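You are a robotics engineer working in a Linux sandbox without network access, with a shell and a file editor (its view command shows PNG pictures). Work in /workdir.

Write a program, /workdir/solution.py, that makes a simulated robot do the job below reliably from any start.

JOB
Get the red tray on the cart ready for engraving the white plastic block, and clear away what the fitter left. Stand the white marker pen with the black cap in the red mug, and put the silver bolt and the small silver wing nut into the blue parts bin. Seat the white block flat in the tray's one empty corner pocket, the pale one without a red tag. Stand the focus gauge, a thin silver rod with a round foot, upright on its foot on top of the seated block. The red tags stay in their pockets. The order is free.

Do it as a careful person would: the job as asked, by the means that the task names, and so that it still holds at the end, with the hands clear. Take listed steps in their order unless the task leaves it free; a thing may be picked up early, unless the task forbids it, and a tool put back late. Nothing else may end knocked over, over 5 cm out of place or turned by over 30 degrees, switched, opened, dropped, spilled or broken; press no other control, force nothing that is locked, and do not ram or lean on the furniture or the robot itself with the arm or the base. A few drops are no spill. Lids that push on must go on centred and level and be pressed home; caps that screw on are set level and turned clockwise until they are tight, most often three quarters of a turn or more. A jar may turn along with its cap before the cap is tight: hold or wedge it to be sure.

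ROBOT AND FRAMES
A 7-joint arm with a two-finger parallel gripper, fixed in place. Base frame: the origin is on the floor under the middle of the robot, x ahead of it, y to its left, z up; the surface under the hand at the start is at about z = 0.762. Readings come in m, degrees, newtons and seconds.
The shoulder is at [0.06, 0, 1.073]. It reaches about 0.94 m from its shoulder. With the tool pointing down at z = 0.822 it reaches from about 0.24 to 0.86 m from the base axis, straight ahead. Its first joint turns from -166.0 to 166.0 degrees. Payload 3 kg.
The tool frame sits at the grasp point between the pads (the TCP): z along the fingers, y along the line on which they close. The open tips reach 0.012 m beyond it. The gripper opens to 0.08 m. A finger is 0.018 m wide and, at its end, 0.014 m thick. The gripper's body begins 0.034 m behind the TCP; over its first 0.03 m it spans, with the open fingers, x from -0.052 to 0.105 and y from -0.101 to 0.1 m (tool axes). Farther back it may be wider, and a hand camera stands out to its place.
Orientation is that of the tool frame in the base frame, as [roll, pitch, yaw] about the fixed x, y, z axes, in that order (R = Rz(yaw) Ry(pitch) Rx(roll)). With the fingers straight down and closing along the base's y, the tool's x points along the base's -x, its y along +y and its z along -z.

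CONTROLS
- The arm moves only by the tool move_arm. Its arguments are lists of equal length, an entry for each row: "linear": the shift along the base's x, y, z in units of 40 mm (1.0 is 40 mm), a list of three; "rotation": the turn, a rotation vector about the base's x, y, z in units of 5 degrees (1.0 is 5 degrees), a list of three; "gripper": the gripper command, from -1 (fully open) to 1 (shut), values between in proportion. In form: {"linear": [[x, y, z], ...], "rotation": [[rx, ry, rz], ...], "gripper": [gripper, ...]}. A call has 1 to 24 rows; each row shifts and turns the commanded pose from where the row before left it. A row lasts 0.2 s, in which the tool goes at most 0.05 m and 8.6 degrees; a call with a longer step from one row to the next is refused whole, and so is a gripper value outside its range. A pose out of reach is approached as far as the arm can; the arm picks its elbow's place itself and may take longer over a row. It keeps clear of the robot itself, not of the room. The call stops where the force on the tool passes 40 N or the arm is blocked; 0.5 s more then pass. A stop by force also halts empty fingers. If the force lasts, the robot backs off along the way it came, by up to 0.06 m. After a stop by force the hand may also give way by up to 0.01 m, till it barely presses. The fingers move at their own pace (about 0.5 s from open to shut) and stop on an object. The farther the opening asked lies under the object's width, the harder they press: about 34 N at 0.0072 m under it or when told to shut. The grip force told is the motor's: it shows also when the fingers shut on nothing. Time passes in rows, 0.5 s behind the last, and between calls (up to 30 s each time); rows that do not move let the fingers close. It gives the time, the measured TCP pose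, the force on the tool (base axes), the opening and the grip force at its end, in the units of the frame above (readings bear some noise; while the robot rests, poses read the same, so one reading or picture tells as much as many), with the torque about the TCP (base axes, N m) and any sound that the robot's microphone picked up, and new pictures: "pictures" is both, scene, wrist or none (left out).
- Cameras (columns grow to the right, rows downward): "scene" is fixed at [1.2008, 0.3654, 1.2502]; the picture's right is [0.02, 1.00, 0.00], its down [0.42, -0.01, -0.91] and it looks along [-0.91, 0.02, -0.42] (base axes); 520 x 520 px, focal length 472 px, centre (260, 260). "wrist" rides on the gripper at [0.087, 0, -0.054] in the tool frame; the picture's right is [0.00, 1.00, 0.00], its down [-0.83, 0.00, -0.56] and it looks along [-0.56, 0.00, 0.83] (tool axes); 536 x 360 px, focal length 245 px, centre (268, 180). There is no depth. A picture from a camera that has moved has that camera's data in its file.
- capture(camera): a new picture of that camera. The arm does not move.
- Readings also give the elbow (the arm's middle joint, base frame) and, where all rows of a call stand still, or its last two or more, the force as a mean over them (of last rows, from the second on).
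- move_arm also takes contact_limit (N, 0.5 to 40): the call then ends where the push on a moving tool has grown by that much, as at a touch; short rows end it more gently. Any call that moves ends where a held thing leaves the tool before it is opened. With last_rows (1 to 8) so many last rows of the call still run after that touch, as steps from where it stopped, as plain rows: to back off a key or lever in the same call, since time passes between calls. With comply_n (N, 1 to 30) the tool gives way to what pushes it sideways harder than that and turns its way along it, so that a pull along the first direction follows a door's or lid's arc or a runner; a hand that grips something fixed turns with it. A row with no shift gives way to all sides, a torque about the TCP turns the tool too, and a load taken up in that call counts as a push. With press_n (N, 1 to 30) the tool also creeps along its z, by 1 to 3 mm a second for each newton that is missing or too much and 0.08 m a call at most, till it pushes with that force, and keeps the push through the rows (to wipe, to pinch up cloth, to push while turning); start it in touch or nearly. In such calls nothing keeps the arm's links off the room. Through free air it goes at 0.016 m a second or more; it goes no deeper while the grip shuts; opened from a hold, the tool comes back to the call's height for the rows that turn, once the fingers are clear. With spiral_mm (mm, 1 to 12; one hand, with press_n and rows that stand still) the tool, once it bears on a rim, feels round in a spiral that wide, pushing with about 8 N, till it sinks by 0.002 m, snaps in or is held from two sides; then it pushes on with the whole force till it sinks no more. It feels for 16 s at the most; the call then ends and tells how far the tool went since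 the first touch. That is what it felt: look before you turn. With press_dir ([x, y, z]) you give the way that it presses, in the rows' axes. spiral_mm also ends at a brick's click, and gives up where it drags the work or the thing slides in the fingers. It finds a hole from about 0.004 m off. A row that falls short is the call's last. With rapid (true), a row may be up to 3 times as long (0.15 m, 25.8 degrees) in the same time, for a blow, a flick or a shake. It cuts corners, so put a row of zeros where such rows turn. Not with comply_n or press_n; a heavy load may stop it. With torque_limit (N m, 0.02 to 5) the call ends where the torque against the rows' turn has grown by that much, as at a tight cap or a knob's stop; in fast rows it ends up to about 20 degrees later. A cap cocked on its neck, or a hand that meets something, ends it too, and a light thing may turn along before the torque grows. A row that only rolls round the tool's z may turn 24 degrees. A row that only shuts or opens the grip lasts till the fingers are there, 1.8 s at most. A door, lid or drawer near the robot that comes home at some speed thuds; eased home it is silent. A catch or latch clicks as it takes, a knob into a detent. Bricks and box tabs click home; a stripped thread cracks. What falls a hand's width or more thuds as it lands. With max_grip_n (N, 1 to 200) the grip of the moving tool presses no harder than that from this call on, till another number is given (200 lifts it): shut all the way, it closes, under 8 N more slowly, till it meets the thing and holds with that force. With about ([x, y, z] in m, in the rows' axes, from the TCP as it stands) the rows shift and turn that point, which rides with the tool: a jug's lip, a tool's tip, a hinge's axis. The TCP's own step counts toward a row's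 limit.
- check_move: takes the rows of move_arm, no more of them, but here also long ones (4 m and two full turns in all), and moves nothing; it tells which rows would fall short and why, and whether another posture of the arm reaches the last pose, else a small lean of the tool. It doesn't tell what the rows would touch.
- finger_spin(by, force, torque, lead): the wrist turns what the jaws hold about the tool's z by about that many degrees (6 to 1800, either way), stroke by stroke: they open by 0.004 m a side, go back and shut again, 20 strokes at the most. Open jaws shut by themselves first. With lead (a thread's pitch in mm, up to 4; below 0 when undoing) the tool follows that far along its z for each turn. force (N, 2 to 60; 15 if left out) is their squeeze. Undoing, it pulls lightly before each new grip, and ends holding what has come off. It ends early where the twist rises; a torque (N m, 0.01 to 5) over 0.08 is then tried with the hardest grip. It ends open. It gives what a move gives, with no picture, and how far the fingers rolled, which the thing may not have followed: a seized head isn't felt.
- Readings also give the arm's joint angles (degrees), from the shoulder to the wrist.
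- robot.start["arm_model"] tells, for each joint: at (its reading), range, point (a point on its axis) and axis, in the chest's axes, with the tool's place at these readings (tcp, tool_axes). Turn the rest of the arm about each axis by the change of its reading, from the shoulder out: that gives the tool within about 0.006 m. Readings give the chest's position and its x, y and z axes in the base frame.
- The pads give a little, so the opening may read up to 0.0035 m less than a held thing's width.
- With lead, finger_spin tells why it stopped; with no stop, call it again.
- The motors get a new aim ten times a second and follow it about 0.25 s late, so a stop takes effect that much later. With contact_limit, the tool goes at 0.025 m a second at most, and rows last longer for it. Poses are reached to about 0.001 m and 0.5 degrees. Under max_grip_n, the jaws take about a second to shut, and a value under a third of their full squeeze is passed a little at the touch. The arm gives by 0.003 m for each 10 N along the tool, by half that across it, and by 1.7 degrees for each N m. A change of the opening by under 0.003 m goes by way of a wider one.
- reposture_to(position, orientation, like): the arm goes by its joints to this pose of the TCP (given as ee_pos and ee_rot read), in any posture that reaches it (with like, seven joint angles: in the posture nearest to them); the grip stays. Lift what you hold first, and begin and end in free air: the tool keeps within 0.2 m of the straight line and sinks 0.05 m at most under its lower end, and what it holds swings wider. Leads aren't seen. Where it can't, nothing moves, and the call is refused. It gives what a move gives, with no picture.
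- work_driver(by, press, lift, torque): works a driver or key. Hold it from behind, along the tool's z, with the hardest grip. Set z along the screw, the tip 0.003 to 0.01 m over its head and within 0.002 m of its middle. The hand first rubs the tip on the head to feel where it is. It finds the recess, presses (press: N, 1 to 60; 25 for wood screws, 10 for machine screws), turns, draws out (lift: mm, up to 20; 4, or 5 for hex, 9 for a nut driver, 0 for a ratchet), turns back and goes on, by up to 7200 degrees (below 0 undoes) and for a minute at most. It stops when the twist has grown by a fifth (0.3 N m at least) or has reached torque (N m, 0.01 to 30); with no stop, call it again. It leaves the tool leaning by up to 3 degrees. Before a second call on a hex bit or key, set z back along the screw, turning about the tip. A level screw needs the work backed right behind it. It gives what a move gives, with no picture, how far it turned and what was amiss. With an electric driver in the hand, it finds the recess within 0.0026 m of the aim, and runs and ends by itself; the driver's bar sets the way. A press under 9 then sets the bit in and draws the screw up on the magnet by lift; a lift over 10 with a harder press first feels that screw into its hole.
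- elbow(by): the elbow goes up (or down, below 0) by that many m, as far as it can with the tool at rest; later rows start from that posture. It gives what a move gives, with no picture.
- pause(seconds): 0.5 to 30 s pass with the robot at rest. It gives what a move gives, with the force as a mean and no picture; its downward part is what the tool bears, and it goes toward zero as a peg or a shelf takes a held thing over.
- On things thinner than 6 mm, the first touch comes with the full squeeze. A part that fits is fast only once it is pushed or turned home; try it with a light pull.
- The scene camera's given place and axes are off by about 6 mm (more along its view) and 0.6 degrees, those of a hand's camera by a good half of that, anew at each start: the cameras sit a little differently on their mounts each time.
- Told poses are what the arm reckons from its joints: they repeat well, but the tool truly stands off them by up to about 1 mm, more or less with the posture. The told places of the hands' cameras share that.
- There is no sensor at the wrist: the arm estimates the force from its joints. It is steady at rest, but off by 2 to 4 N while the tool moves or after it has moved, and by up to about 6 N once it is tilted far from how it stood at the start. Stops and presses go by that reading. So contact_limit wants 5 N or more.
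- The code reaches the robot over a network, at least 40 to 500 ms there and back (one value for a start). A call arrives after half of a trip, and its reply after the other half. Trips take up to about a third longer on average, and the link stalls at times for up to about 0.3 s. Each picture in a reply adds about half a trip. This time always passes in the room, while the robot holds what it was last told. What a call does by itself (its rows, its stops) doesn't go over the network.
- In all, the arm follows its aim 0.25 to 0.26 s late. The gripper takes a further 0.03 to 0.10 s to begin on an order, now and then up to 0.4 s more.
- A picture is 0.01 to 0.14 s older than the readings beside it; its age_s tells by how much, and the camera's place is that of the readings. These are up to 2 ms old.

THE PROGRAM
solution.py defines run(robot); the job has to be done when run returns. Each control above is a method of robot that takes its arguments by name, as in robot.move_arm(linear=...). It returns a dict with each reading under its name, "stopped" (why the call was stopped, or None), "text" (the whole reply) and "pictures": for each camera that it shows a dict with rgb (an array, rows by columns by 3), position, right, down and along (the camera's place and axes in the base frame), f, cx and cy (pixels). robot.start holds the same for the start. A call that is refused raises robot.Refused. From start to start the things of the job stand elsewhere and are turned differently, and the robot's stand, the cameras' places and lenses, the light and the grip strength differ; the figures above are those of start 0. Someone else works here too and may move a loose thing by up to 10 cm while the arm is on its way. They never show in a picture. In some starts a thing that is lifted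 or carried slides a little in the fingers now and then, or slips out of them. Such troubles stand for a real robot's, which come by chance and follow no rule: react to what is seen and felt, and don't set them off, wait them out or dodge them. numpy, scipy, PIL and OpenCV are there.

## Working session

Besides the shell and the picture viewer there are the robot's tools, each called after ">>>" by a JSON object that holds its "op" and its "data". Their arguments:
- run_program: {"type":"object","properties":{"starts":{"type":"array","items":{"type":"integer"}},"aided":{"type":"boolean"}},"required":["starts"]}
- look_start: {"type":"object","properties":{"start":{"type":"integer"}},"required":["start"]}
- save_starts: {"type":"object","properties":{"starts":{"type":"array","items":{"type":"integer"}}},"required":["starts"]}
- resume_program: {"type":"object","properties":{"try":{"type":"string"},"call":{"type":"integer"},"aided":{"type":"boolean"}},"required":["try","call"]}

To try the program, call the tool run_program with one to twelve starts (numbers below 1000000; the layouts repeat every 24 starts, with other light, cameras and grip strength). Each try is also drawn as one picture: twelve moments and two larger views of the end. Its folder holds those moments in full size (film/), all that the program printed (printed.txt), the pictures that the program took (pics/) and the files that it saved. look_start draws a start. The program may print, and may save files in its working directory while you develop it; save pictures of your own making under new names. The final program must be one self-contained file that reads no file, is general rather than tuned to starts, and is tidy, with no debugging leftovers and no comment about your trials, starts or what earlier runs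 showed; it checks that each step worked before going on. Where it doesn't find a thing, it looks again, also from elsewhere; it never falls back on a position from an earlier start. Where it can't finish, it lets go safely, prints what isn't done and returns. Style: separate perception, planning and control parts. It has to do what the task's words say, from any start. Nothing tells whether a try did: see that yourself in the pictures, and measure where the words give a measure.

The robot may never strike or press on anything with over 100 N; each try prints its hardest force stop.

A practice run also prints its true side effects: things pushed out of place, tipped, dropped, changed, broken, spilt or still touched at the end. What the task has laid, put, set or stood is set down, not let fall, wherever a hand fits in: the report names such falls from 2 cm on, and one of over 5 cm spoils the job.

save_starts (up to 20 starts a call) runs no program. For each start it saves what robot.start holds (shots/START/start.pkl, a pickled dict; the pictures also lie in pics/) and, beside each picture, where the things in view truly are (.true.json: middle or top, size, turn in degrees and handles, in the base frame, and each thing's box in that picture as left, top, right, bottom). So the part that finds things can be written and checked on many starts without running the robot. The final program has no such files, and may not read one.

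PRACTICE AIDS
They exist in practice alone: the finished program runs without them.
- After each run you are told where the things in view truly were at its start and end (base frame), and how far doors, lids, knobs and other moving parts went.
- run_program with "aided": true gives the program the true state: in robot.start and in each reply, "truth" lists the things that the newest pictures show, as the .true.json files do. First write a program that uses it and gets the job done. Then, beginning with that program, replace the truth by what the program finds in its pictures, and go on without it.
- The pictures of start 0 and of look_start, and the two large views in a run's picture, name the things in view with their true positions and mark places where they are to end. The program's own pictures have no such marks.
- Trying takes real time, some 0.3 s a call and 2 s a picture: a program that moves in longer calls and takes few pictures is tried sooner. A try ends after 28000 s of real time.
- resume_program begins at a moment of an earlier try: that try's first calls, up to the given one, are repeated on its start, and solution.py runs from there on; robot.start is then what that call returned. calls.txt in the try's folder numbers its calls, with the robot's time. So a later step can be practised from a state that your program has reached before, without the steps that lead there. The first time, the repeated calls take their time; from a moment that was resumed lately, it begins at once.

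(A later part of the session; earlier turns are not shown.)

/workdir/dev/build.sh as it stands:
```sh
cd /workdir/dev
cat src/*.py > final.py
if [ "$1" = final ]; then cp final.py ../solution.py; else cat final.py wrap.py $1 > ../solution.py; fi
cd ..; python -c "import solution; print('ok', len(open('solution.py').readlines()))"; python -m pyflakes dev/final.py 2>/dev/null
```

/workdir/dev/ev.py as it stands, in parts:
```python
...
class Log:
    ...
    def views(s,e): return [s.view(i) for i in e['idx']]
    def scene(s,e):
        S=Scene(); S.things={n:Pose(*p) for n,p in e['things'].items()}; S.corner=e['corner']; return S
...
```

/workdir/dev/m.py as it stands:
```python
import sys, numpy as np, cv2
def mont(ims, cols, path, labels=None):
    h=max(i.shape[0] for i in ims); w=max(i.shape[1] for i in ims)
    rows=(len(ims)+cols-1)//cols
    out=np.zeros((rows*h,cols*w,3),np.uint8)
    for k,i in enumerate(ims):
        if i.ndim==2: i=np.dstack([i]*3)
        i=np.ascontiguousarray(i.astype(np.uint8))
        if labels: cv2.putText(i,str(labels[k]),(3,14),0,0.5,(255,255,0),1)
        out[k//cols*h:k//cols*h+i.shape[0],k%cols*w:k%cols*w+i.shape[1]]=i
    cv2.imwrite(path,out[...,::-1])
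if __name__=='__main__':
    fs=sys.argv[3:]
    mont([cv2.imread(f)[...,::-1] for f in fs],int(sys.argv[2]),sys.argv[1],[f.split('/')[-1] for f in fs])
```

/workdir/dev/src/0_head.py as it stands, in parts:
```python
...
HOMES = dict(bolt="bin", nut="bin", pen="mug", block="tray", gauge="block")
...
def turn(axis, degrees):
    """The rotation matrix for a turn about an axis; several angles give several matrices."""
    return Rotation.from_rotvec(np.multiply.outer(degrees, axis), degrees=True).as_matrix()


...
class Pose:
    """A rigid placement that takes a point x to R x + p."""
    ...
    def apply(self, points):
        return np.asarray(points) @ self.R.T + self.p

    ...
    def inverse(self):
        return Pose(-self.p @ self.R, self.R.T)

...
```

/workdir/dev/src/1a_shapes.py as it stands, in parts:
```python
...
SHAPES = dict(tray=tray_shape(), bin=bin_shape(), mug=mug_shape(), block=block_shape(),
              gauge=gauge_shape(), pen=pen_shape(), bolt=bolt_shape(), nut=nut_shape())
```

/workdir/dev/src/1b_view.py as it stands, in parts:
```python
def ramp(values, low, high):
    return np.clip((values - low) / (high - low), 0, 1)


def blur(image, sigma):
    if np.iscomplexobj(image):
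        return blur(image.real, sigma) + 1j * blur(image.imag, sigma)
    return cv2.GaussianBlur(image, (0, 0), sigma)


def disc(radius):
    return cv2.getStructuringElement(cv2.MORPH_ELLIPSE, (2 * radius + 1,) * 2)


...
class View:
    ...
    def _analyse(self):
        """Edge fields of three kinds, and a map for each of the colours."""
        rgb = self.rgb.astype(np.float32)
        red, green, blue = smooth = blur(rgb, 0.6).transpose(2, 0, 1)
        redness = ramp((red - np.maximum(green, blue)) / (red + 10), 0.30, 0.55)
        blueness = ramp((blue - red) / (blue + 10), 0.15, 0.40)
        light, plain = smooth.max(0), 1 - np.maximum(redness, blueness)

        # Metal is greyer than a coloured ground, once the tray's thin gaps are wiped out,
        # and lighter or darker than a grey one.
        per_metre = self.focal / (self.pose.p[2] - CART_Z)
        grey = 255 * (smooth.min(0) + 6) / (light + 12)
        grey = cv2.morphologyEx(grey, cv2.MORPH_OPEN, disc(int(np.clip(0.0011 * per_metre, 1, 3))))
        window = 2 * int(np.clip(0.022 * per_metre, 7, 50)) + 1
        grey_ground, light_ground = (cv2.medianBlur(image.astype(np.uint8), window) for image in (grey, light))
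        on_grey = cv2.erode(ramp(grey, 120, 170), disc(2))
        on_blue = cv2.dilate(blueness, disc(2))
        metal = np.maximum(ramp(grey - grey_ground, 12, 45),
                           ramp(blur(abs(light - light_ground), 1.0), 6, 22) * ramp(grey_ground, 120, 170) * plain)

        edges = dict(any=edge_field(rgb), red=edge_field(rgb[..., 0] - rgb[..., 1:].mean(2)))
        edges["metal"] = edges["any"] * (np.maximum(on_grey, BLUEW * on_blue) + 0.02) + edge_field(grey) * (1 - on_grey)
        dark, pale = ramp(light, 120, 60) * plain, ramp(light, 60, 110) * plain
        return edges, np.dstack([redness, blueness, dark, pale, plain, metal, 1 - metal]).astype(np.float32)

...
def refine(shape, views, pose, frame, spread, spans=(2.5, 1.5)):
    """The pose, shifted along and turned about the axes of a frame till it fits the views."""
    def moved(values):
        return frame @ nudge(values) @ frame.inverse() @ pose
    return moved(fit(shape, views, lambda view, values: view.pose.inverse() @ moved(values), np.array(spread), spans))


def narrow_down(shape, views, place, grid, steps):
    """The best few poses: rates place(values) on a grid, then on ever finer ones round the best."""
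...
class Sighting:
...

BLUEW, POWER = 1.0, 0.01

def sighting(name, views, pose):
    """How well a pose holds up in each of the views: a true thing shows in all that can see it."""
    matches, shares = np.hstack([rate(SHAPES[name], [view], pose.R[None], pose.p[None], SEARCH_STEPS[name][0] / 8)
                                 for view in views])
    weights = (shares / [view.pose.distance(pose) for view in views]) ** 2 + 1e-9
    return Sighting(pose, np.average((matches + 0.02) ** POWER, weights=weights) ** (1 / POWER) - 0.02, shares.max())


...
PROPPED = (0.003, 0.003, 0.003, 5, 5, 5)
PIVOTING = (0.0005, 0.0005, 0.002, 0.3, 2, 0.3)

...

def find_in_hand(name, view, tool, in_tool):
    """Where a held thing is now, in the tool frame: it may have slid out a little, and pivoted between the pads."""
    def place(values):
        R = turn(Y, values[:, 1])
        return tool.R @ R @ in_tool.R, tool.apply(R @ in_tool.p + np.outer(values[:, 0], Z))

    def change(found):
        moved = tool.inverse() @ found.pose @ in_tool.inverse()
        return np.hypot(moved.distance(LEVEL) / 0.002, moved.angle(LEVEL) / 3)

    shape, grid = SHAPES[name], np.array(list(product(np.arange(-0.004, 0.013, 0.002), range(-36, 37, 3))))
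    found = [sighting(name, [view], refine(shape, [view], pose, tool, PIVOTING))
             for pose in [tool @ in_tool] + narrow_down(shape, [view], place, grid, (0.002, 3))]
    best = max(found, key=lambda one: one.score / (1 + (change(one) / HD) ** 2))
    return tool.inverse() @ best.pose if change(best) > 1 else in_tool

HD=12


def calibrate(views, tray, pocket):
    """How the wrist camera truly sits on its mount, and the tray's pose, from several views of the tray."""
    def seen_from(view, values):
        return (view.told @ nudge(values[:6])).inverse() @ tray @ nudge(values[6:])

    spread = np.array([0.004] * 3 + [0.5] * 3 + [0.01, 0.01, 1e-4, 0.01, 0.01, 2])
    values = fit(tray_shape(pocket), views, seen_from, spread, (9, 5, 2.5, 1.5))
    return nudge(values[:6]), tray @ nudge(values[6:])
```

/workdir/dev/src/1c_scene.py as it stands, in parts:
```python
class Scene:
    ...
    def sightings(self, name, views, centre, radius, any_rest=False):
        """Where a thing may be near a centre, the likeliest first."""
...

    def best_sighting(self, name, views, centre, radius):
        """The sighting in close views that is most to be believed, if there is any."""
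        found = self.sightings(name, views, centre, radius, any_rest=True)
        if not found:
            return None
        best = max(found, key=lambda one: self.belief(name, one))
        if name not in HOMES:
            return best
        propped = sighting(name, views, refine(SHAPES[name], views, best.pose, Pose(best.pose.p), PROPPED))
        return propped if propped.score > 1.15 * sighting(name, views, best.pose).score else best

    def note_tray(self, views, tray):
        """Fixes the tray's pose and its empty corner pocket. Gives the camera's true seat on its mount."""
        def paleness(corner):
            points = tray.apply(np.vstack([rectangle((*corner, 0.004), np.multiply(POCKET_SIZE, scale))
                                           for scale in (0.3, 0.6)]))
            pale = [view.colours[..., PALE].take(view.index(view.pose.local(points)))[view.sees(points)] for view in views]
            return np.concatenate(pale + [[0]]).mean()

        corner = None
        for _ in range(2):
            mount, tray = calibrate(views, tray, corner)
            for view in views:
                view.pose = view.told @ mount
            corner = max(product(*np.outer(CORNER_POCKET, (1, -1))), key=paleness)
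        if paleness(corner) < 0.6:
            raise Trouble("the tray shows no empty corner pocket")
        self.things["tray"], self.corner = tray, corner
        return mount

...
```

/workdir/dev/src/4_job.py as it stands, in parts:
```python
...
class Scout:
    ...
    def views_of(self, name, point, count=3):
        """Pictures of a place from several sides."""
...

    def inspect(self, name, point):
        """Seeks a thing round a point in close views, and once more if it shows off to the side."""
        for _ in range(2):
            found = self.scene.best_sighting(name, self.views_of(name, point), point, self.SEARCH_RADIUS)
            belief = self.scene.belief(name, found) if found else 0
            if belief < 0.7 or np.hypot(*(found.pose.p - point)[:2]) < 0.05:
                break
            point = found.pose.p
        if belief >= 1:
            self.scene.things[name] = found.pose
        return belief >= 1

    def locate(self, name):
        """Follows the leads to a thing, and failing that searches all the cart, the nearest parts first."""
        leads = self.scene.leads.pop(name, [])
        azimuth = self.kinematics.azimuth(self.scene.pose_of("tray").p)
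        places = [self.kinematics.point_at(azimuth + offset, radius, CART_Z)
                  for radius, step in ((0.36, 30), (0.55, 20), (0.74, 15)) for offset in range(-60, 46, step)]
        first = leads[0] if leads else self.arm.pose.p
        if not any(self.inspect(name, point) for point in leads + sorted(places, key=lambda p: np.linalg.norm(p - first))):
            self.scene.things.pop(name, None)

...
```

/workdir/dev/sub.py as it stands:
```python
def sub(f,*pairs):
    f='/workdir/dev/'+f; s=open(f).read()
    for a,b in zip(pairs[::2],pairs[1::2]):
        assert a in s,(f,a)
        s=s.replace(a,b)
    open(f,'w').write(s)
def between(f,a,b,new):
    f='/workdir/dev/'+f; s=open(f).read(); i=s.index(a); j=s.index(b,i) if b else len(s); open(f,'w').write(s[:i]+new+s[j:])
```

```bash
cd /workdir/dev; export OMP_NUM_THREADS=1 OPENBLAS_NUM_THREADS=1; python - <<'E'
from sub import *
between('src/1b_view.py','def find_in_hand','def calibrate','''def find_in_hand(name, view, tool, in_tool):
    """Where a held thing is now, in the tool frame: it may have slid out a little, and pivoted between the pads."""
    def place(values):
        R = turn(Y, values[:, 1])
        return tool.R @ R @ in_tool.R, tool.apply(R @ in_tool.p + np.outer(values[:, 0], Z))

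    def slide_and_pivot(found):
        moved = tool.inverse() @ found.pose @ in_tool.inverse()
        return np.array([moved.p[2], np.degrees(np.arcsin(moved.R[0, 2]))])

    def likelihood(found):
        return found.score / (1 + np.sum((slide_and_pivot(found) / HD) ** 2))

    shape, grid = SHAPES[name], np.array(list(product(np.arange(-0.004, 0.013, 0.002), range(-36, 37, 3))))
    found = [sighting(name, [view], refine(shape, [view], pose, tool, PIVOTING, SP))
             for pose in [tool @ in_tool] + narrow_down(shape, [view], place, grid, (0.002, 3))]
    change = slide_and_pivot(max(found, key=likelihood))
    slide, pivot = change * (abs(change) > (0.002, 2.5))
    return Pose(slide * Z, turn(Y, pivot)) @ in_tool

HD=(0.025, 35)
SP=(2.5,1.5)


''')
sub('src/1b_view.py','PIVOTING = (0.0005, 0.0005, 0.002, 0.3, 2, 0.3)','PIVOTING = (0.0015, 0.0005, 0.002, 0.3, 2, 0.3)')
E
for p in "SP=(2.5,1.5)" "SP=(4,2.5,1.5)" "SP=(4,2.5,1.5);HD=(.02,20)"; do (python t_hand.py gauge "$p"; python t_hand.py block "$p") & python t_hand.py pen "$p"; wait; done;  python m.py a.png 1 w_gauge.png w_block.png
```

```text
pen ['SP=(2.5,1.5)'] 13 prior/res q50,90,100 [[3.0, 5.7, 7.5], [0.5, 6.7, 8.8], [1.8, 4.1, 6.0], [0.2, 2.3, 4.3]] score 0.28
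gauge ['SP=(2.5,1.5)'] 26 prior/res q50,90,100 [[0.8, 3.3, 9.7], [0.2, 2.2, 10.8], [1.1, 4.9, 8.4], [0.3, 4.2, 10.8]] score 0.14
block ['SP=(2.5,1.5)'] 26 prior/res q50,90,100 [[0.8, 4.8, 5.9], [0.2, 0.8, 0.9], [0.8, 1.9, 4.5], [0.3, 2.0, 5.2]] score 0.39
pen ['SP=(4,2.5,1.5)'] 13 prior/res q50,90,100 [[3.0, 5.7, 7.5], [0.5, 6.7, 8.8], [1.8, 3.9, 6.0], [0.2, 2.3, 2.5]] score 0.28
gauge ['SP=(4,2.5,1.5)'] 26 prior/res q50,90,100 [[0.8, 3.3, 9.7], [0.2, 2.2, 10.8], [1.2, 5.5, 12.5], [0.3, 4.9, 10.8]] score 0.14
block ['SP=(4,2.5,1.5)'] 26 prior/res q50,90,100 [[0.8, 4.8, 5.9], [0.2, 0.8, 0.9], [0.8, 1.4, 4.5], [0.3, 2.0, 5.2]] score 0.32
pen ['SP=(4,2.5,1.5);HD=(.02,20)'] 13 prior/res q50,90,100 [[3.0, 5.7, 7.5], [0.5, 6.7, 8.8], [1.8, 3.7, 6.0], [0.2, 2.5, 2.8]] score 0.28
gauge ['SP=(4,2.5,1.5);HD=(.02,20)'] 26 prior/res q50,90,100 [[0.8, 3.3, 9.7], [0.2, 2.2, 10.8], [0.9, 5.6, 9.7], [0.2, 2.5, 10.8]] score 0.14
block ['SP=(4,2.5,1.5);HD=(.02,20)'] 26 prior/res q50,90,100 [[0.8, 4.8, 5.9], [0.2, 0.8, 0.9], [0.8, 1.4, 4.5], [0.3, 0.8, 5.2]] score 0.32
```

```bash
cd /workdir/dev; export OMP_NUM_THREADS=1 OPENBLAS_NUM_THREADS=1; python - <<'E'
from sub import *
sub('src/1b_view.py','''
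HD=(0.025, 35)
SP=(2.5,1.5)
''','','/ HD)','/ (0.02, 25))','PIVOTING, SP)','PIVOTING, WIDE_SPANS)','PIVOTING = (0.0015, 0.0005, 0.002, 0.3, 2, 0.3)\n','PIVOTING = (0.0015, 0.0005, 0.002, 0.3, 2, 0.3)\nWIDE_SPANS = (4, 2.5, 1.5)\n')
between('src/1c_scene.py','    def best_sighting','    def note_tray','''    def settled(self, name, views, found):
        """The sightings, and better ones where a thing is propped up on an edge or on another thing."""
        for one in found[:3]:
            propped = sighting(name, views, refine(SHAPES[name], views, one.pose, Pose(one.pose.p), PROPPED, WIDE_SPANS))
            found = found + [Sighting(propped.pose, 0.85 * propped.match, propped.share)]
        return found

    def best_sighting(self, name, views, centre, radius):
        """The sighting in close views that is most to be believed, if there is any."""
        found = self.sightings(name, views, centre, radius, any_rest=True)
        if name in HOMES:
            found = self.settled(name, views, found)
        return max(found, key=lambda one: self.belief(name, one), default=None)

''')
between('src/4_job.py','    def inspect','    def locate','''    def inspect(self, name, point):
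        """Seeks a thing round a point in close views. What shows off to the side is looked at anew."""
        for _ in range(3):
            found = self.scene.best_sighting(name, self.views_of(name, point), point, self.SEARCH_RADIUS)
            belief = self.scene.belief(name, found) if found else 0
            if belief < 0.7:
                break
            if np.hypot(*(found.pose.p - point)[:2]) < 0.05:
                if belief >= 1:
                    self.scene.things[name] = found.pose
                return belief >= 1
            point = found.pose.p
        return False

''')
E
for o in "BLUEW=0;POWER=.01" "BLUEW=1;POWER=.01" ; do echo $o; python replay.py '010*' bolt,nut,gauge "$o"; done; python ev.py 010_start0 101,97,18,89,110,16
```

```text
BLUEW=0;POWER=.01
bolt free 2 med 0.46 low 0.46@10s0:6 0.47@10s9:6 | beaten 
bolt bin 3 med 0.33 low 0.30@10s0:16 0.33@10s9:16 0.36@10s0:110 | beaten 
   false 0.38@10s0:101 0.32@10s0:18 0.32@10s0:97 0.30@10s9:16 0.29@10s0:89 t 1.3
nut free 2 med 0.39 low 0.38@10s0:7 0.40@10s9:7 | beaten 
nut bin 2 med 0.38 low 0.34@10s9:26 0.43@10s0:47 | beaten 
   false 0.28@10s9:26 0.22@10s0:47 0.17@10s0:7 0.16@10s9:7 t 1.8
gauge free 4 med 0.51 low 0.48@10s0:5 0.49@10s0:64 0.54@10s9:43 | beaten 
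gauge home 4 med 0.31 low 0.25@10s9:64 0.28@10s9:65 0.35@10s9:79 | beaten 0.25<0.32@10s9:64 0.28<0.28@10s9:65
   false 0.28@10s9:64 0.24@10s9:66 0.23@10s9:79 0.22@10s9:65 0.20@10s9:43 t 2.9
BLUEW=1;POWER=.01
bolt free 2 med 0.46 low 0.46@10s0:6 0.47@10s9:6 | beaten 
bolt bin 3 med 0.31 low 0.28@10s0:16 0.31@10s9:16 0.34@10s0:110 | beaten 
   false 0.38@10s0:101 0.33@10s0:18 0.32@10s0:97 0.30@10s9:16 0.29@10s0:89 t 1.5
nut free 2 med 0.39 low 0.38@10s0:7 0.40@10s9:7 | beaten 
nut bin 2 med 0.39 low 0.34@10s9:26 0.43@10s0:47 | beaten 
   false 0.28@10s9:26 0.17@10s0:47 0.17@10s0:7 0.16@10s9:7 t 1.3
gauge free 4 med 0.51 low 0.48@10s0:5 0.49@10s0:64 0.54@10s9:43 | beaten 
gauge home 4 med 0.31 low 0.25@10s9:64 0.28@10s9:65 0.35@10s9:79 | beaten 0.25<0.32@10s9:64 0.28<0.28@10s9:65
   false 0.28@10s9:64 0.24@10s9:66 0.23@10s9:79 0.22@10s9:65 0.20@10s9:43 t 2.0
```

View /workdir/dev/a.png

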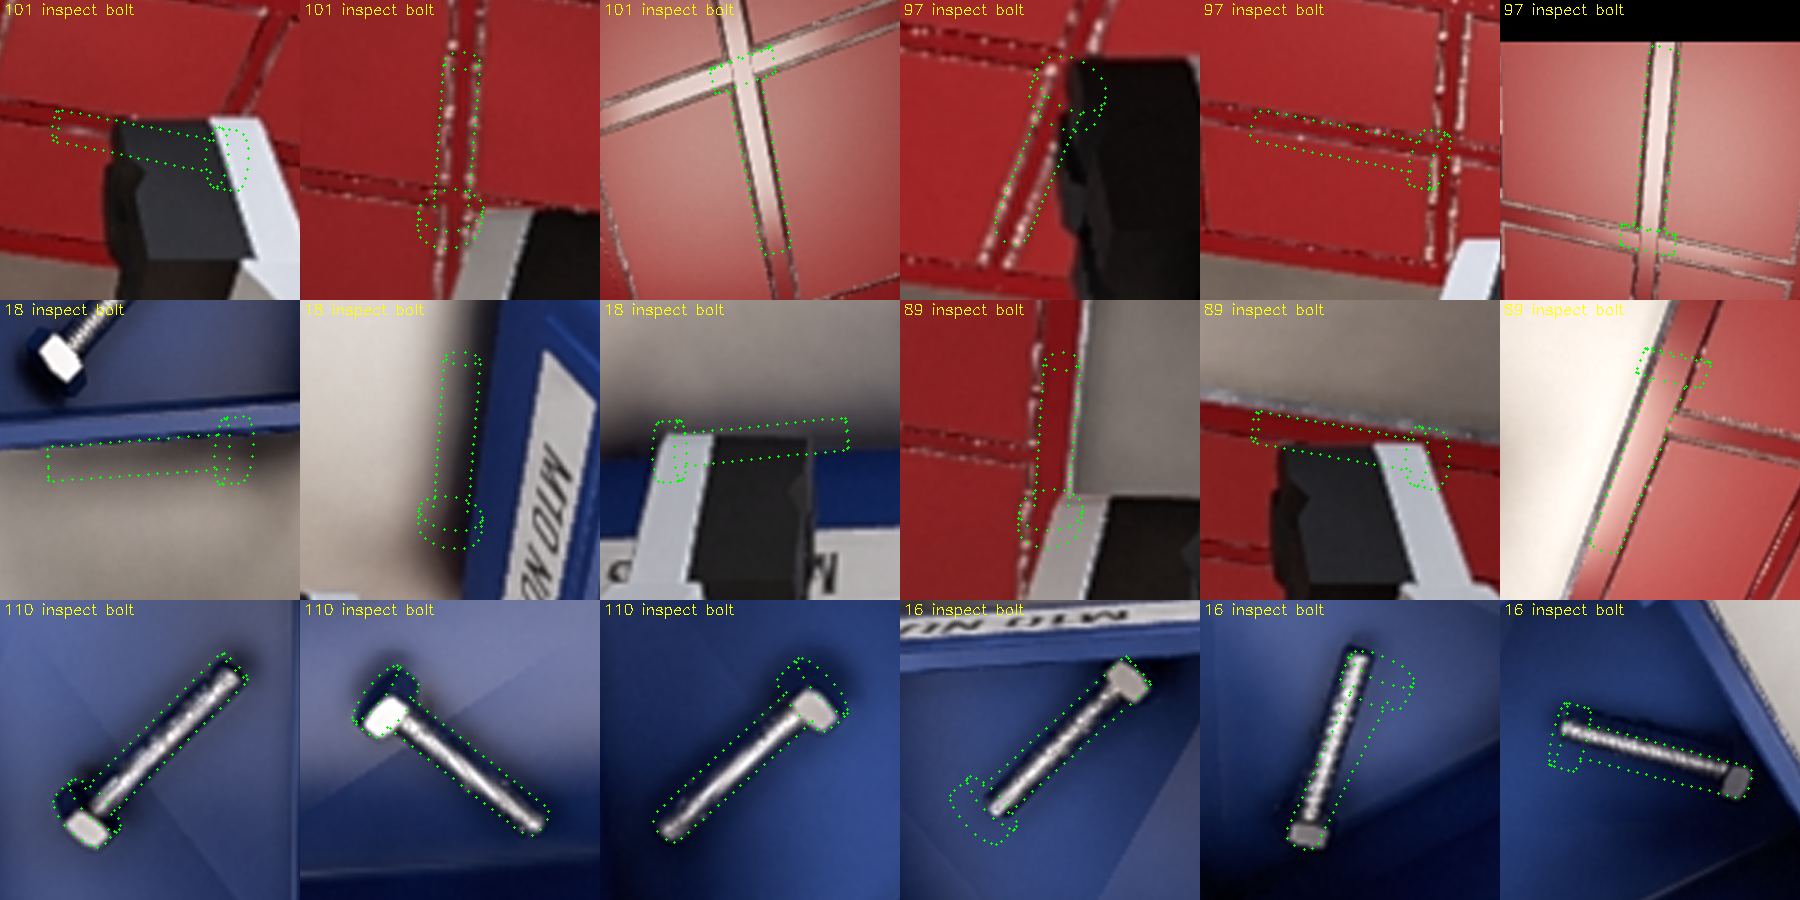

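```bash
cd /workdir/dev; export OMP_NUM_THREADS=1 OPENBLAS_NUM_THREADS=1; python - <<'E'
from sub import *
between('src/1b_view.py','        grey_ground, light_ground =','        edges = dict(any','''        grey_ground, light_ground, blue_ground = (cv2.medianBlur(image.astype(np.uint8), window)
                                                  for image in (grey, light, 255 * blueness))
        on_grey, on_blue = cv2.erode(ramp(grey, 120, 170), disc(2)), cv2.dilate(blueness, disc(2))
        even_ground = np.maximum(ramp(grey_ground, 120, 170) * plain, BLUEM * ramp(blue_ground, 120, 220))
        metal = np.maximum(ramp(grey - grey_ground, 12, 45), ramp(blur(abs(light - light_ground), 1.0), 6, 22) * even_ground)

''')
sub('src/1b_view.py','BLUEW, POWER = 1.0, 0.01','BLUEW, BLUEM, POWER = 1.0, 1.0, 0.01')
E
for o in "BLUEW=0" "BLUEW=1" "BLUEW=1;BLUEM=.6" ; do echo $o; python replay.py '010*' bolt,nut "$o"; done; sed -i 's/BLUEW, BLUEM, POWER = 1.0, 1.0/BLUEW, BLUEM, POWER = 0.0, 0.0/' src/1b_view.py; sh build.sh
```

```text
BLUEW=0
bolt free 2 med 0.14 low 0.00@10s9:6 0.29@10s0:6 | beaten 0.00<0.19@10s9:6
bolt bin 3 med 0.30 low 0.30@10s0:16 0.30@10s9:16 0.35@10s0:110 | beaten 
   false 0.41@10s0:101 0.40@10s0:97 0.39@10s0:34 0.37@10s0:90 0.35@10s0:89 t 1.2
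nut free 2 med 0.30 low 0.25@10s9:7 0.35@10s0:7 | beaten 
nut bin 2 med 0.36 low 0.33@10s9:26 0.40@10s0:47 | beaten 
   false 0.27@10s9:26 0.22@10s9:7 0.19@10s0:47 0.16@10s0:7 t 1.6
BLUEW=1
bolt free 2 med 0.14 low 0.00@10s9:6 0.29@10s0:6 | beaten 0.00<0.19@10s9:6
bolt bin 3 med 0.29 low 0.27@10s0:16 0.29@10s9:16 0.34@10s0:110 | beaten 
   false 0.41@10s0:101 0.40@10s0:97 0.39@10s0:34 0.37@10s0:90 0.35@10s0:89 t 1.2
nut free 2 med 0.30 low 0.25@10s9:7 0.35@10s0:7 | beaten 
nut bin 2 med 0.37 low 0.33@10s9:26 0.40@10s0:47 | beaten 
   false 0.27@10s9:26 0.22@10s9:7 0.16@10s0:47 0.16@10s0:7 t 1.7
BLUEW=1;BLUEM=.6
bolt free 2 med 0.36 low 0.35@10s9:6 0.37@10s0:6 | beaten 
bolt bin 3 med 0.30 low 0.28@10s0:16 0.30@10s9:16 0.35@10s0:110 | beaten 
   false 0.39@10s0:101 0.37@10s0:97 0.34@10s0:90 0.33@10s9:16 0.32@10s0:34 t 1.2
nut free 2 med 0.35 low 0.32@10s9:7 0.37@10s0:7 | beaten 
nut bin 2 med 0.38 low 0.34@10s9:26 0.42@10s0:47 | beaten 
   false 0.27@10s9:26 0.18@10s9:7 0.15@10s0:47 0.15@10s0:7 t 1.6
ok 1648
```

```bash
cd /workdir/dev; export OMP_NUM_THREADS=1 OPENBLAS_NUM_THREADS=1; python - <<'E'
from sub import *
sub('src/1b_view.py','(cv2.medianBlur(image.astype(np.uint8), window)\n','(cv2.medianBlur(image.astype(np.uint8), window).astype(np.float32)\n','ramp(grey_ground, 120, 170) * plain','np.maximum(ramp(grey_ground, 120, 170), GATE) * plain','BLUEW, BLUEM, POWER = 0.0, 0.0','GATE, BLUEW, BLUEM, POWER = 1, 0.0, 0.0')
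E
for o in "GATE=0" "BLUEM=1" "BLUEW=1;BLUEM=1" ; do echo $o; python replay.py '010*' bolt,nut "$o"; done; sh build.sh
```

```text
GATE=0
bolt free 2 med 0.47 low 0.46@10s0:6 0.48@10s9:6 | beaten 
bolt bin 3 med 0.33 low 0.30@10s0:16 0.33@10s9:16 0.36@10s0:110 | beaten 
   false 0.38@10s0:101 0.32@10s0:18 0.32@10s0:97 0.30@10s9:16 0.29@10s0:89 t 1.0
nut free 2 med 0.40 low 0.38@10s0:7 0.41@10s9:7 | beaten 
nut bin 2 med 0.38 low 0.34@10s9:26 0.43@10s0:47 | beaten 
   false 0.28@10s9:26 0.22@10s0:47 0.17@10s0:7 0.16@10s9:7 t 1.4
BLUEM=1
bolt free 2 med 0.46 low 0.46@10s9:6 0.46@10s0:6 | beaten 
bolt bin 3 med 0.30 low 0.30@10s0:16 0.30@10s9:16 0.35@10s0:110 | beaten 
   false 0.39@10s0:101 0.33@10s0:97 0.32@10s9:16 0.30@10s0:89 0.29@10s0:99 t 1.1
nut free 2 med 0.39 low 0.38@10s0:7 0.40@10s9:7 | beaten 
nut bin 2 med 0.36 low 0.33@10s9:26 0.40@10s0:47 | beaten 
   false 0.28@10s9:26 0.19@10s0:47 0.17@10s0:7 0.16@10s9:7 t 1.6
BLUEW=1;BLUEM=1
bolt free 2 med 0.46 low 0.46@10s9:6 0.46@10s0:6 | beaten 
bolt bin 3 med 0.29 low 0.27@10s0:16 0.29@10s9:16 0.34@10s0:110 | beaten 
   false 0.39@10s0:101 0.33@10s0:97 0.32@10s9:16 0.30@10s0:89 0.30@10s0:20 t 1.1
nut free 2 med 0.39 low 0.38@10s0:7 0.40@10s9:7 | beaten 
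nut bin 2 med 0.37 low 0.33@10s9:26 0.40@10s0:47 | beaten 
   false 0.27@10s9:26 0.17@10s0:7 0.16@10s0:47 0.16@10s9:7 t 1.6
ok 1648
```

>>> {"op": "run_program", "data": {"starts": [17,18,19,20,21,22,11,13], "aided": true}}

```text
start 17: the program ran to its end; ended at 645 s after 492 calls; force stops 0; side effects: none; picture: runs/011_start17/film.png
truly, at the start (base frame, m): marker pen middle [0.332, 0.598, 0.778], turned -45.0 degrees; red mug middle [0.353, 0.442, 0.811], turned 95.0 degrees; bolt middle [0.586, 0.601, 0.778], turned -45.0 degrees; parts bin middle [0.617, 0.142, 0.824], turned 110.0 degrees; wing nut middle [0.45, 0.74, 0.779], turned -45.0 degrees; white plastic block middle [0.478, 0.34, 0.769], turned 73.0 degrees; red tray corner pocket top [0.504, 0.48, 0.766], turned -41.0 degrees; focus gauge middle [0.304, 0.255, 0.798], turned 7.0 degrees
truly, at the end (base frame, m): marker pen middle [0.342, 0.432, 0.833], turned -45.0 degrees; red mug middle [0.353, 0.442, 0.811], turned 95.0 degrees; parts bin middle [0.617, 0.142, 0.824], turned 110.0 degrees; white plastic block middle [0.504, 0.48, 0.773], turned 139.0 degrees; red tray corner pocket top [0.504, 0.48, 0.766], turned -41.0 degrees; focus gauge middle [0.504, 0.48, 0.817], turned 0.0 degrees; red tag blank middle [0.442, 0.535, 0.768], turned -41.0 degrees; red tag blank middle [0.541, 0.522, 0.768], turned -41.0 degrees; red tag blank middle [0.479, 0.576, 0.768], turned -41.0 degrees; red tag blank middle [0.381, 0.59, 0.768], turned -41.0 degrees; red tag blank middle [0.592, 0.579, 0.768], turned -41.0 degrees; red tray middle [0.474, 0.632, 0.765], turned -41.0 degrees; red tag blank middle [0.53, 0.634, 0.768], turned -41.0 degrees; red tag blank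 middle [0.417, 0.631, 0.768], turned -41.0 degrees; red tag blank middle [0.628, 0.62, 0.768], turned -41.0 degrees; red tag blank middle [0.468, 0.689, 0.768], turned -41.0 degrees
pocket [ 0.3 -0.5  0. ] <bin 0.74 e1><mug 0.29 e1><block 0.80 e1><pen 0.67 e1><gauge 0.52 e1><bolt 0.35 e1><nut 0.44 e1>
PICK bolt w9 p10 the bolt slipped out of the fingers
<gauge 0.49 e1><bolt 0.18 e70><bolt 0.24 e291><bolt 0.21 e342><bolt 0.21 e88><bolt 0.38 e3><bolt 0.34 e4>
PICK nut w37 p18 <nut 0.46 e1>
PICK pen w18 p33 (hand pen d2.1 a2.6 e4>2)<pen 0.56 e4 t90>
PICK block w44 p-18 (hand block d2.4 a3.1 e1>2)<block 0.82 e1>
PICK gauge w7 p0 [doubt bin e1]the bin may have been moved
<bin 0.64 e1>
PICK gauge w7 p0 (hand gauge d0.0 a0.0 e0>0)<gauge 0.39 e2>All done.
pics 83 cpu 352

start 18: the simulator could not run this start; take another

start 19: the simulator could not run this start; take another

start 20: the program ran to its end; ended at 1013 s after 711 calls; force stops 0; side effects: wing nut was let fall 2 cm into its place; picture: runs/011_start20/film.png
truly, at the start (base frame, m): marker pen middle [0.607, 0.137, 0.778], turned -90.0 degrees; red mug middle [0.506, 0.329, 0.811], turned -108.0 degrees; bolt middle [0.789, -0.039, 0.778], turned -90.0 degrees; parts bin middle [0.423, -0.34, 0.824], turned 130.0 degrees; wing nut middle [0.792, 0.155, 0.779], turned -90.0 degrees; white plastic block middle [0.488, 0.023, 0.769], turned -60.0 degrees; red tray corner pocket top [0.646, -0.067, 0.766], turned -87.0 degrees; focus gauge middle [0.382, -0.122, 0.798], turned 155.0 degrees; red tag blank middle [0.631, 0.18, 0.768], turned -87.0 degrees
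truly, at the end (base frame, m): marker pen middle [0.518, 0.359, 0.833], turned 73.0 degrees; red mug middle [0.506, 0.329, 0.811], turned -108.0 degrees; bolt middle [0.467, -0.274, 0.772], turned -88.0 degrees; parts bin middle [0.423, -0.34, 0.824], turned 130.0 degrees; wing nut middle [0.455, -0.33, 0.771], turned -149.0 degrees; white plastic block middle [0.647, -0.068, 0.773], turned -86.0 degrees; red tray corner pocket top [0.646, -0.067, 0.766], turned -87.0 degrees; focus gauge middle [0.648, -0.069, 0.817], turned 150.0 degrees; red tag blank middle [0.641, 0.015, 0.768], turned -87.0 degrees; red tag blank middle [0.701, -0.064, 0.768], turned -87.0 degrees; red tag blank middle [0.696, 0.018, 0.768], turned -87.0 degrees; red tag blank middle [0.778, -0.059, 0.768], turned -87.0 degrees; red tag blank middle [0.636, 0.097, 0.768], turned -87.0 degrees; red tray middle [0.732, 0.062, 0.765], turned -87.0 degrees; red tag blank middle [0.773, 0.023, 0.768], turned -87.0 degrees; red tag blank middle [0.691, 0.101, 0.768], turned -87.0 degrees
pocket [ 0.6 -2.1  0.1] <bin 0.67 e1><mug 0.32 e1><block 0.80 e1><pen 0.64 e2><gauge 0.58 e1><bolt 0.37 e2><nut 0.45 e2>
PICK bolt w9 p10 <bolt 0.34 e3>
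PICK nut w37 p0 <nut 0.39 e3 t110>
PICK pen w18 p33 (hand pen d0.0 a0.0 e2>2)[doubt gauge e1]the gauge may have been moved
<gauge 0.19 e122 t98><gauge 0.15 e130 t98><gauge 0.24 e151 t98><gauge 0.29 e279 t98><gauge 0.19 e297 t98><gauge 0.27 e342 t98><gauge 0.35 e423 t103><gauge 0.39 e403 t98>(hand pen d0.0 a0.0 e1>1)<pen 0.54 e4 t90>
PICK block w44 p0 (hand block d0.0 a0.0 e1>1)<block 0.83 e2>
PICK gauge w12 p47 [doubt gauge e403]the gauge may have been moved
<gauge 0.18 e407 t98><gauge 0.19 e410 t87><gauge 0.06 e479 t98><gauge 0.22 e335 t99><gauge 0.20 e336 t95><gauge 0.13 e372 t98><gauge 0.15 e287 t98><gauge 0.18 e298 t98><gauge 0.29 e135 t101><gauge 0.17 e127 t98><gauge 0.56 e1>
PICK gauge w7 p0 (hand gauge d2.5 a0.0 e1>3)<gauge 0.37 e1>All done.
pics 121 cpu 380

start 21: the program ran to its end; ended at 633 s after 442 calls; force stops 0; side effects: none; picture: runs/011_start21/film.png
truly, at the start (base frame, m): marker pen middle [0.607, 0.187, 0.778], turned -90.0 degrees; red mug middle [0.367, 0.337, 0.811], turned -90.0 degrees; bolt middle [0.789, 0.011, 0.778], turned -90.0 degrees; parts bin middle [0.367, -0.214, 0.824], turned 112.0 degrees; wing nut middle [0.792, 0.205, 0.779], turned -90.0 degrees; white plastic block middle [0.438, 0.012, 0.769], turned -170.0 degrees; red tray corner pocket top [0.646, -0.017, 0.766], turned -87.0 degrees; focus gauge middle [0.446, 0.146, 0.798], turned 110.0 degrees; red tag blank middle [0.641, 0.065, 0.768], turned -87.0 degrees; red tag blank middle [0.701, -0.014, 0.768], turned -87.0 degrees; red tag blank middle [0.696, 0.068, 0.768], turned -87.0 degrees; red tag blank middle [0.636, 0.147, 0.768], turned -87.0 degrees
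truly, at the end (base frame, m): marker pen middle [0.356, 0.35, 0.832], turned -137.0 degrees; red mug middle [0.367, 0.337, 0.811], turned -90.0 degrees; bolt middle [0.439, -0.166, 0.773], turned -102.0 degrees; parts bin middle [0.367, -0.214, 0.824], turned 112.0 degrees; wing nut middle [0.375, -0.148, 0.772], turned -163.0 degrees; white plastic block middle [0.647, -0.017, 0.773], turned -86.0 degrees; red tray corner pocket top [0.646, -0.017, 0.766], turned -87.0 degrees; focus gauge middle [0.646, -0.02, 0.817], turned 70.0 degrees; red tag blank middle [0.701, -0.014, 0.768], turned -87.0 degrees; red tag blank middle [0.641, 0.065, 0.768], turned -87.0 degrees; red tag blank middle [0.696, 0.068, 0.768], turned -87.0 degrees; red tag blank middle [0.778, -0.009, 0.768], turned -87.0 degrees; red tag blank middle [0.773, 0.073, 0.768], turned -87.0 degrees; red tray middle [0.732, 0.112, 0.765], turned -87.0 degrees; red tag blank middle [0.833, -0.006, 0.768], turned -87.0 degrees; red tag blank middle [0.636, 0.147, 0.768], turned -87.0 degrees
pocket [ 0.  -0.5  0.1] <bin 0.73 e2><mug 0.35 e1><block 0.70 e1><pen 0.70 e2><gauge 0.45 e1><bolt 0.38 e1><nut 0.39 e1>
PICK bolt w9 p10 <bolt 0.25 e12>
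PICK nut w37 p0 [doubt gauge e1]the gauge may have been moved
<gauge 0.49 e0>
PICK nut w37 p0 <nut 0.29 e2 t114>
PICK pen w18 p33 (hand pen d0.0 a0.0 e2>2)<pen 0.55 e1 t90>
PICK block w44 p0 (hand block d0.0 a0.0 e0>0)[doubt gauge e0]the gauge may have been moved
<gauge 0.29 e1>(hand block d0.0 a0.0 e1>1)<block 0.82 e1>
PICK gauge w7 p18 (hand gauge d0.0 a0.0 e3>3)<gauge 0.32 e1>All done.
pics 70 cpu 344

start 22: the simulator could not run this start; take another

start 11: the program ran to its end; ended at 2387 s after 1528 calls; force stops 0; side effects: none; picture: runs/011_start11/film.png
truly, at the start (base frame, m): marker pen middle [0.332, 0.597, 0.778], turned -45.0 degrees; red mug middle [0.175, 0.317, 0.811], turned 146.0 degrees; bolt middle [0.586, 0.601, 0.778], turned -45.0 degrees; parts bin middle [0.487, 0.159, 0.824], turned -57.0 degrees; wing nut middle [0.451, 0.74, 0.779], turned -45.0 degrees; white plastic block middle [0.284, 0.39, 0.769], turned 172.0 degrees; red tray corner pocket top [0.504, 0.48, 0.766], turned -42.0 degrees; focus gauge middle [0.336, 0.199, 0.798], turned 91.0 degrees; red tag blank middle [0.381, 0.589, 0.768], turned -42.0 degrees; red tag blank middle [0.443, 0.535, 0.768], turned -42.0 degrees; red tag blank middle [0.319, 0.644, 0.768], turned -42.0 degrees; red tag blank middle [0.417, 0.631, 0.768], turned -42.0 degrees; red tag blank middle [0.479, 0.576, 0.768], turned -42.0 degrees; red tag blank middle [0.356, 0.685, 0.768], turned -42.0 degrees; red tray middle [0.474, 0.632, 0.765], turned -42.0 degrees
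truly, at the end (base frame, m): marker pen middle [0.181, 0.315, 0.832], turned -45.0 degrees; red mug middle [0.175, 0.317, 0.811], turned 146.0 degrees; parts bin middle [0.487, 0.159, 0.824], turned -57.0 degrees; white plastic block middle [0.506, 0.479, 0.773], turned 138.0 degrees; red tray corner pocket top [0.504, 0.48, 0.766], turned -41.0 degrees; focus gauge middle [0.509, 0.476, 0.817], turned 135.0 degrees
pocket [ 0.9 -1.5  0.1] <bin 0.72 e2><mug 0.31 e1><block 0.76 e1><pen 0.63 e2><gauge 0.19 e99 t98><gauge 0.21 e106 t98><gauge 0.22 e285 t98><gauge 0.19 e140 t98><gauge 0.13 e149 t94><gauge 0.17 e309 t97><gauge 0.15 e255 t98><gauge 0.45 e1><gauge 0.50 e0><bolt 0.43 e1><nut 0.38 e1>
PICK bolt w9 p10 <bolt 0.33 e3><bolt 0.26 e10>
PICK nut w37 p-18 <nut 0.17 e10 t114><nut 0.16 e10 t114><nut 0.15 e11 t114><nut 0.16 e2 t180><nut 0.18 e10 t114><nut 0.22 e90 t180><nut 0.17 e79><nut 0.16 e234 t176><nut 0.16 e357 t180><nut 0.15 e267 t114><nut 0.16 e281><nut 0.15 e275><nut 0.16 e479><nut 0.14 e480 t180><nut 0.18 e524 t114><nut 0.15 e392><nut 0.19 e564 t114><nut 0.11 e566 t180><nut 0.15 e540 t107><nut 0.12 e576><nut 0.07 e805 t114><nut 0.12 e805>the nut was not found

PICK pen w18 p33 (hand pen d2.7 a3.2 e4>2)<pen 0.52 e2 t89>
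PICK block w44 p-10 (hand block d5.4 a0.0 e6>1)<block 0.80 e1>
PICK gauge w7 p18 (hand gauge d0.0 a0.0 e5>5)<gauge 0.37 e2><nut 0.16 e404><nut 0.19 e524><nut 0.15 e522 t114><nut 0.18 e341 t180><nut 0.20 e614 t114><nut 0.12 e564><nut 0.15 e365 t180><nut 0.16 e314><nut 0.22 e86><nut 0.20 e154><nut 0.21 e95><nut 0.17 e385><nut 0.07 e809 t124><nut 0.13 e635 t180><nut 0.19 e440><nut 0.16 e154 t114><nut 0.13 e268 t108><nut 0.11 e810 t114><nut 0.05 e473>the nut was not found
<nut 0.09 e479><nut 0.13 e187 t119><nut 0.20 e433><nut 0.20 e132><nut 0.19 e208><nut 0.16 e279><nut 0.22 e88><nut 0.20 e154><nut 0.15 e361><nut 0.18 e462 t114><nut 0.13 e322><nut 0.18 e404><nut 0.22 e647><nut 0.17 e552 t114><nut 0.16 e399><nut 0.12 e545 t179><nut 0.16 e540 t114><nut 0.14 e628 t180><nut 0.07 e805 t114><nut 0.11 e806>the nut was not found
Not done: the wing nut in the bin
pics 268 cpu 476

start 13: the simulator could not run this start; take another
```

```bash
cd /workdir; ls runs | tail -10; for s in 18 19 22 13; do ls -la runs/011_start$s 2>&1 | head -8; tail -c 400 runs/011_start$s/printed.txt 2>/dev/null; done; free -m; df -h /workdir | tail -1; du -sh runs; cat /sys/fs/cgroup/memory.events 2>/dev/null; cd dev; export OMP_NUM_THREADS=1 OPENBLAS_NUM_THREADS=1; for r in 011_start20 011_start11 011_start21 011_start17; do python ev.py $r | cut -c1-700; done
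```

```text
010_start0
010_start9
011_start11
011_start13
011_start17
011_start18
011_start19
011_start20
011_start21
011_start22
total 100
drwxr-xr-x  4 agent agent  4096 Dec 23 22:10 .
drwxr-xr-x 31 agent agent  4096 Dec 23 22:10 ..
drwxr-xr-x  2 agent agent  4096 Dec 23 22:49 .link
drwxr-xr-x  2 agent agent  4096 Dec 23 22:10 pics
-rw-r--r--  1 agent agent    24 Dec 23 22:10 printed.txt
-rw-r--r--  1 agent agent 78413 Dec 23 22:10 solution.py
pocket [-0.2 -0.2 -0. ] total 100
drwxr-xr-x  4 agent agent  4096 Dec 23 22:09 .
drwxr-xr-x 31 agent agent  4096 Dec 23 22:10 ..
drwxr-xr-x  2 agent agent  4096 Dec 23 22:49 .link
drwxr-xr-x  2 agent agent  4096 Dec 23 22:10 pics
-rw-r--r--  1 agent agent    24 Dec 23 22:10 printed.txt
-rw-r--r--  1 agent agent 78413 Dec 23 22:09 solution.py
pocket [-0.5 -0.8  0.1] total 100
drwxr-xr-x  4 agent agent  4096 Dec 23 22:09 .
drwxr-xr-x 31 agent agent  4096 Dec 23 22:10 ..
drwxr-xr-x  2 agent agent  4096 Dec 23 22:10 .link
drwxr-xr-x  2 agent agent  4096 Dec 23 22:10 pics
-rw-r--r--  1 agent agent    24 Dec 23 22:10 printed.txt
-rw-r--r--  1 agent agent 78413 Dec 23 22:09 solution.py
pocket [-0.1 -1.5  0. ] total 100
drwxr-xr-x  4 agent agent  4096 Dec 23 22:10 .
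drwxr-xr-x 31 agent agent  4096 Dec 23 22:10 ..
drwxr-xr-x  2 agent agent  4096 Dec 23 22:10 .link
drwxr-xr-x  2 agent agent  4096 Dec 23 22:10 pics
-rw-r--r--  1 agent agent    24 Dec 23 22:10 printed.txt
-rw-r--r--  1 agent agent 78413 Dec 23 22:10 solution.py
pocket [-0.8  0.6  0.2]                total        used        free      shared  buff/cache   available
Mem:            3984         264        3817          13          54        3720
Swap:              0           0           0
/dev/vda        252G  2.8G   79G   4% /
1.4G	runs
0:tray-tray 1:insp-bin 2:insp-mug 3:insp-block 4:insp-pen 5:insp-gauge 6:insp-bolt 7:insp-nut 16:insp-bolt 25:insp-nut 31:hand-pen 34:conf-gauge 35:insp-gauge 36:insp-gauge 37:insp-gauge 38:insp-gauge 39:insp-gauge 40:insp-gauge 41:insp-gauge 42:insp-gauge 43:hand-pen 47:insp-pen 53:hand-block 58:insp-block 61:conf-gauge 62:insp-gauge 63:insp-gauge 64:insp-gauge 65:insp-gauge 66:insp-gauge 67:insp-gauge 68:insp-gauge 69:insp-gauge 70:insp-gauge 71:insp-gauge 72:insp-gauge 77:hand-gauge 81:insp-gauge
0:tray-tray 1:insp-bin 2:insp-mug 3:insp-block 4:insp-pen 5:insp-gauge 6:insp-gauge 7:insp-gauge 8:insp-gauge 9:insp-gauge 10:insp-gauge 11:insp-gauge 12:insp-gauge 13:insp-gauge 14:insp-bolt 15:insp-nut 24:insp-bolt 25:insp-bolt 34:insp-nut 35:insp-nut 36:insp-nut 37:insp-nut 38:insp-nut 39:insp-nut 40:insp-nut 41:insp-nut 42:insp-nut 43:insp-nut 44:insp-nut 45:insp-nut 46:insp-nut 47:insp-nut 48:insp-nut 49:insp-nut 50:insp-nut 51:insp-nut 52:insp-nut 53:insp-nut 54:insp-nut 55:insp-nut 61:hand-pen 65:insp-pen 71:hand-block 76:insp-block 81:hand-gauge 85:insp-gauge 86:insp-nut 87:insp-nut 88:insp-nut 89:insp-nut 90:insp-nut 91:insp-nut 92:insp-nut 93:insp-nut 94:insp-nut 95:insp-nut 96:ins
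0:tray-tray 1:insp-bin 2:insp-mug 3:insp-block 4:insp-pen 5:insp-gauge 6:insp-bolt 7:insp-nut 16:insp-bolt 17:conf-gauge 21:insp-gauge 29:insp-nut 35:hand-pen 39:insp-pen 45:hand-block 46:conf-gauge 50:insp-gauge 51:hand-block 55:insp-block 60:hand-gauge 64:insp-gauge
0:tray-tray 1:insp-bin 2:insp-mug 3:insp-block 4:insp-pen 5:insp-gauge 6:insp-bolt 7:insp-nut 16:insp-gauge 17:insp-bolt 18:insp-bolt 19:insp-bolt 20:insp-bolt 21:insp-bolt 22:insp-bolt 31:insp-nut 37:hand-pen 41:insp-pen 47:hand-block 52:insp-block 54:conf-bin 56:insp-bin 60:hand-gauge 64:insp-gauge
```

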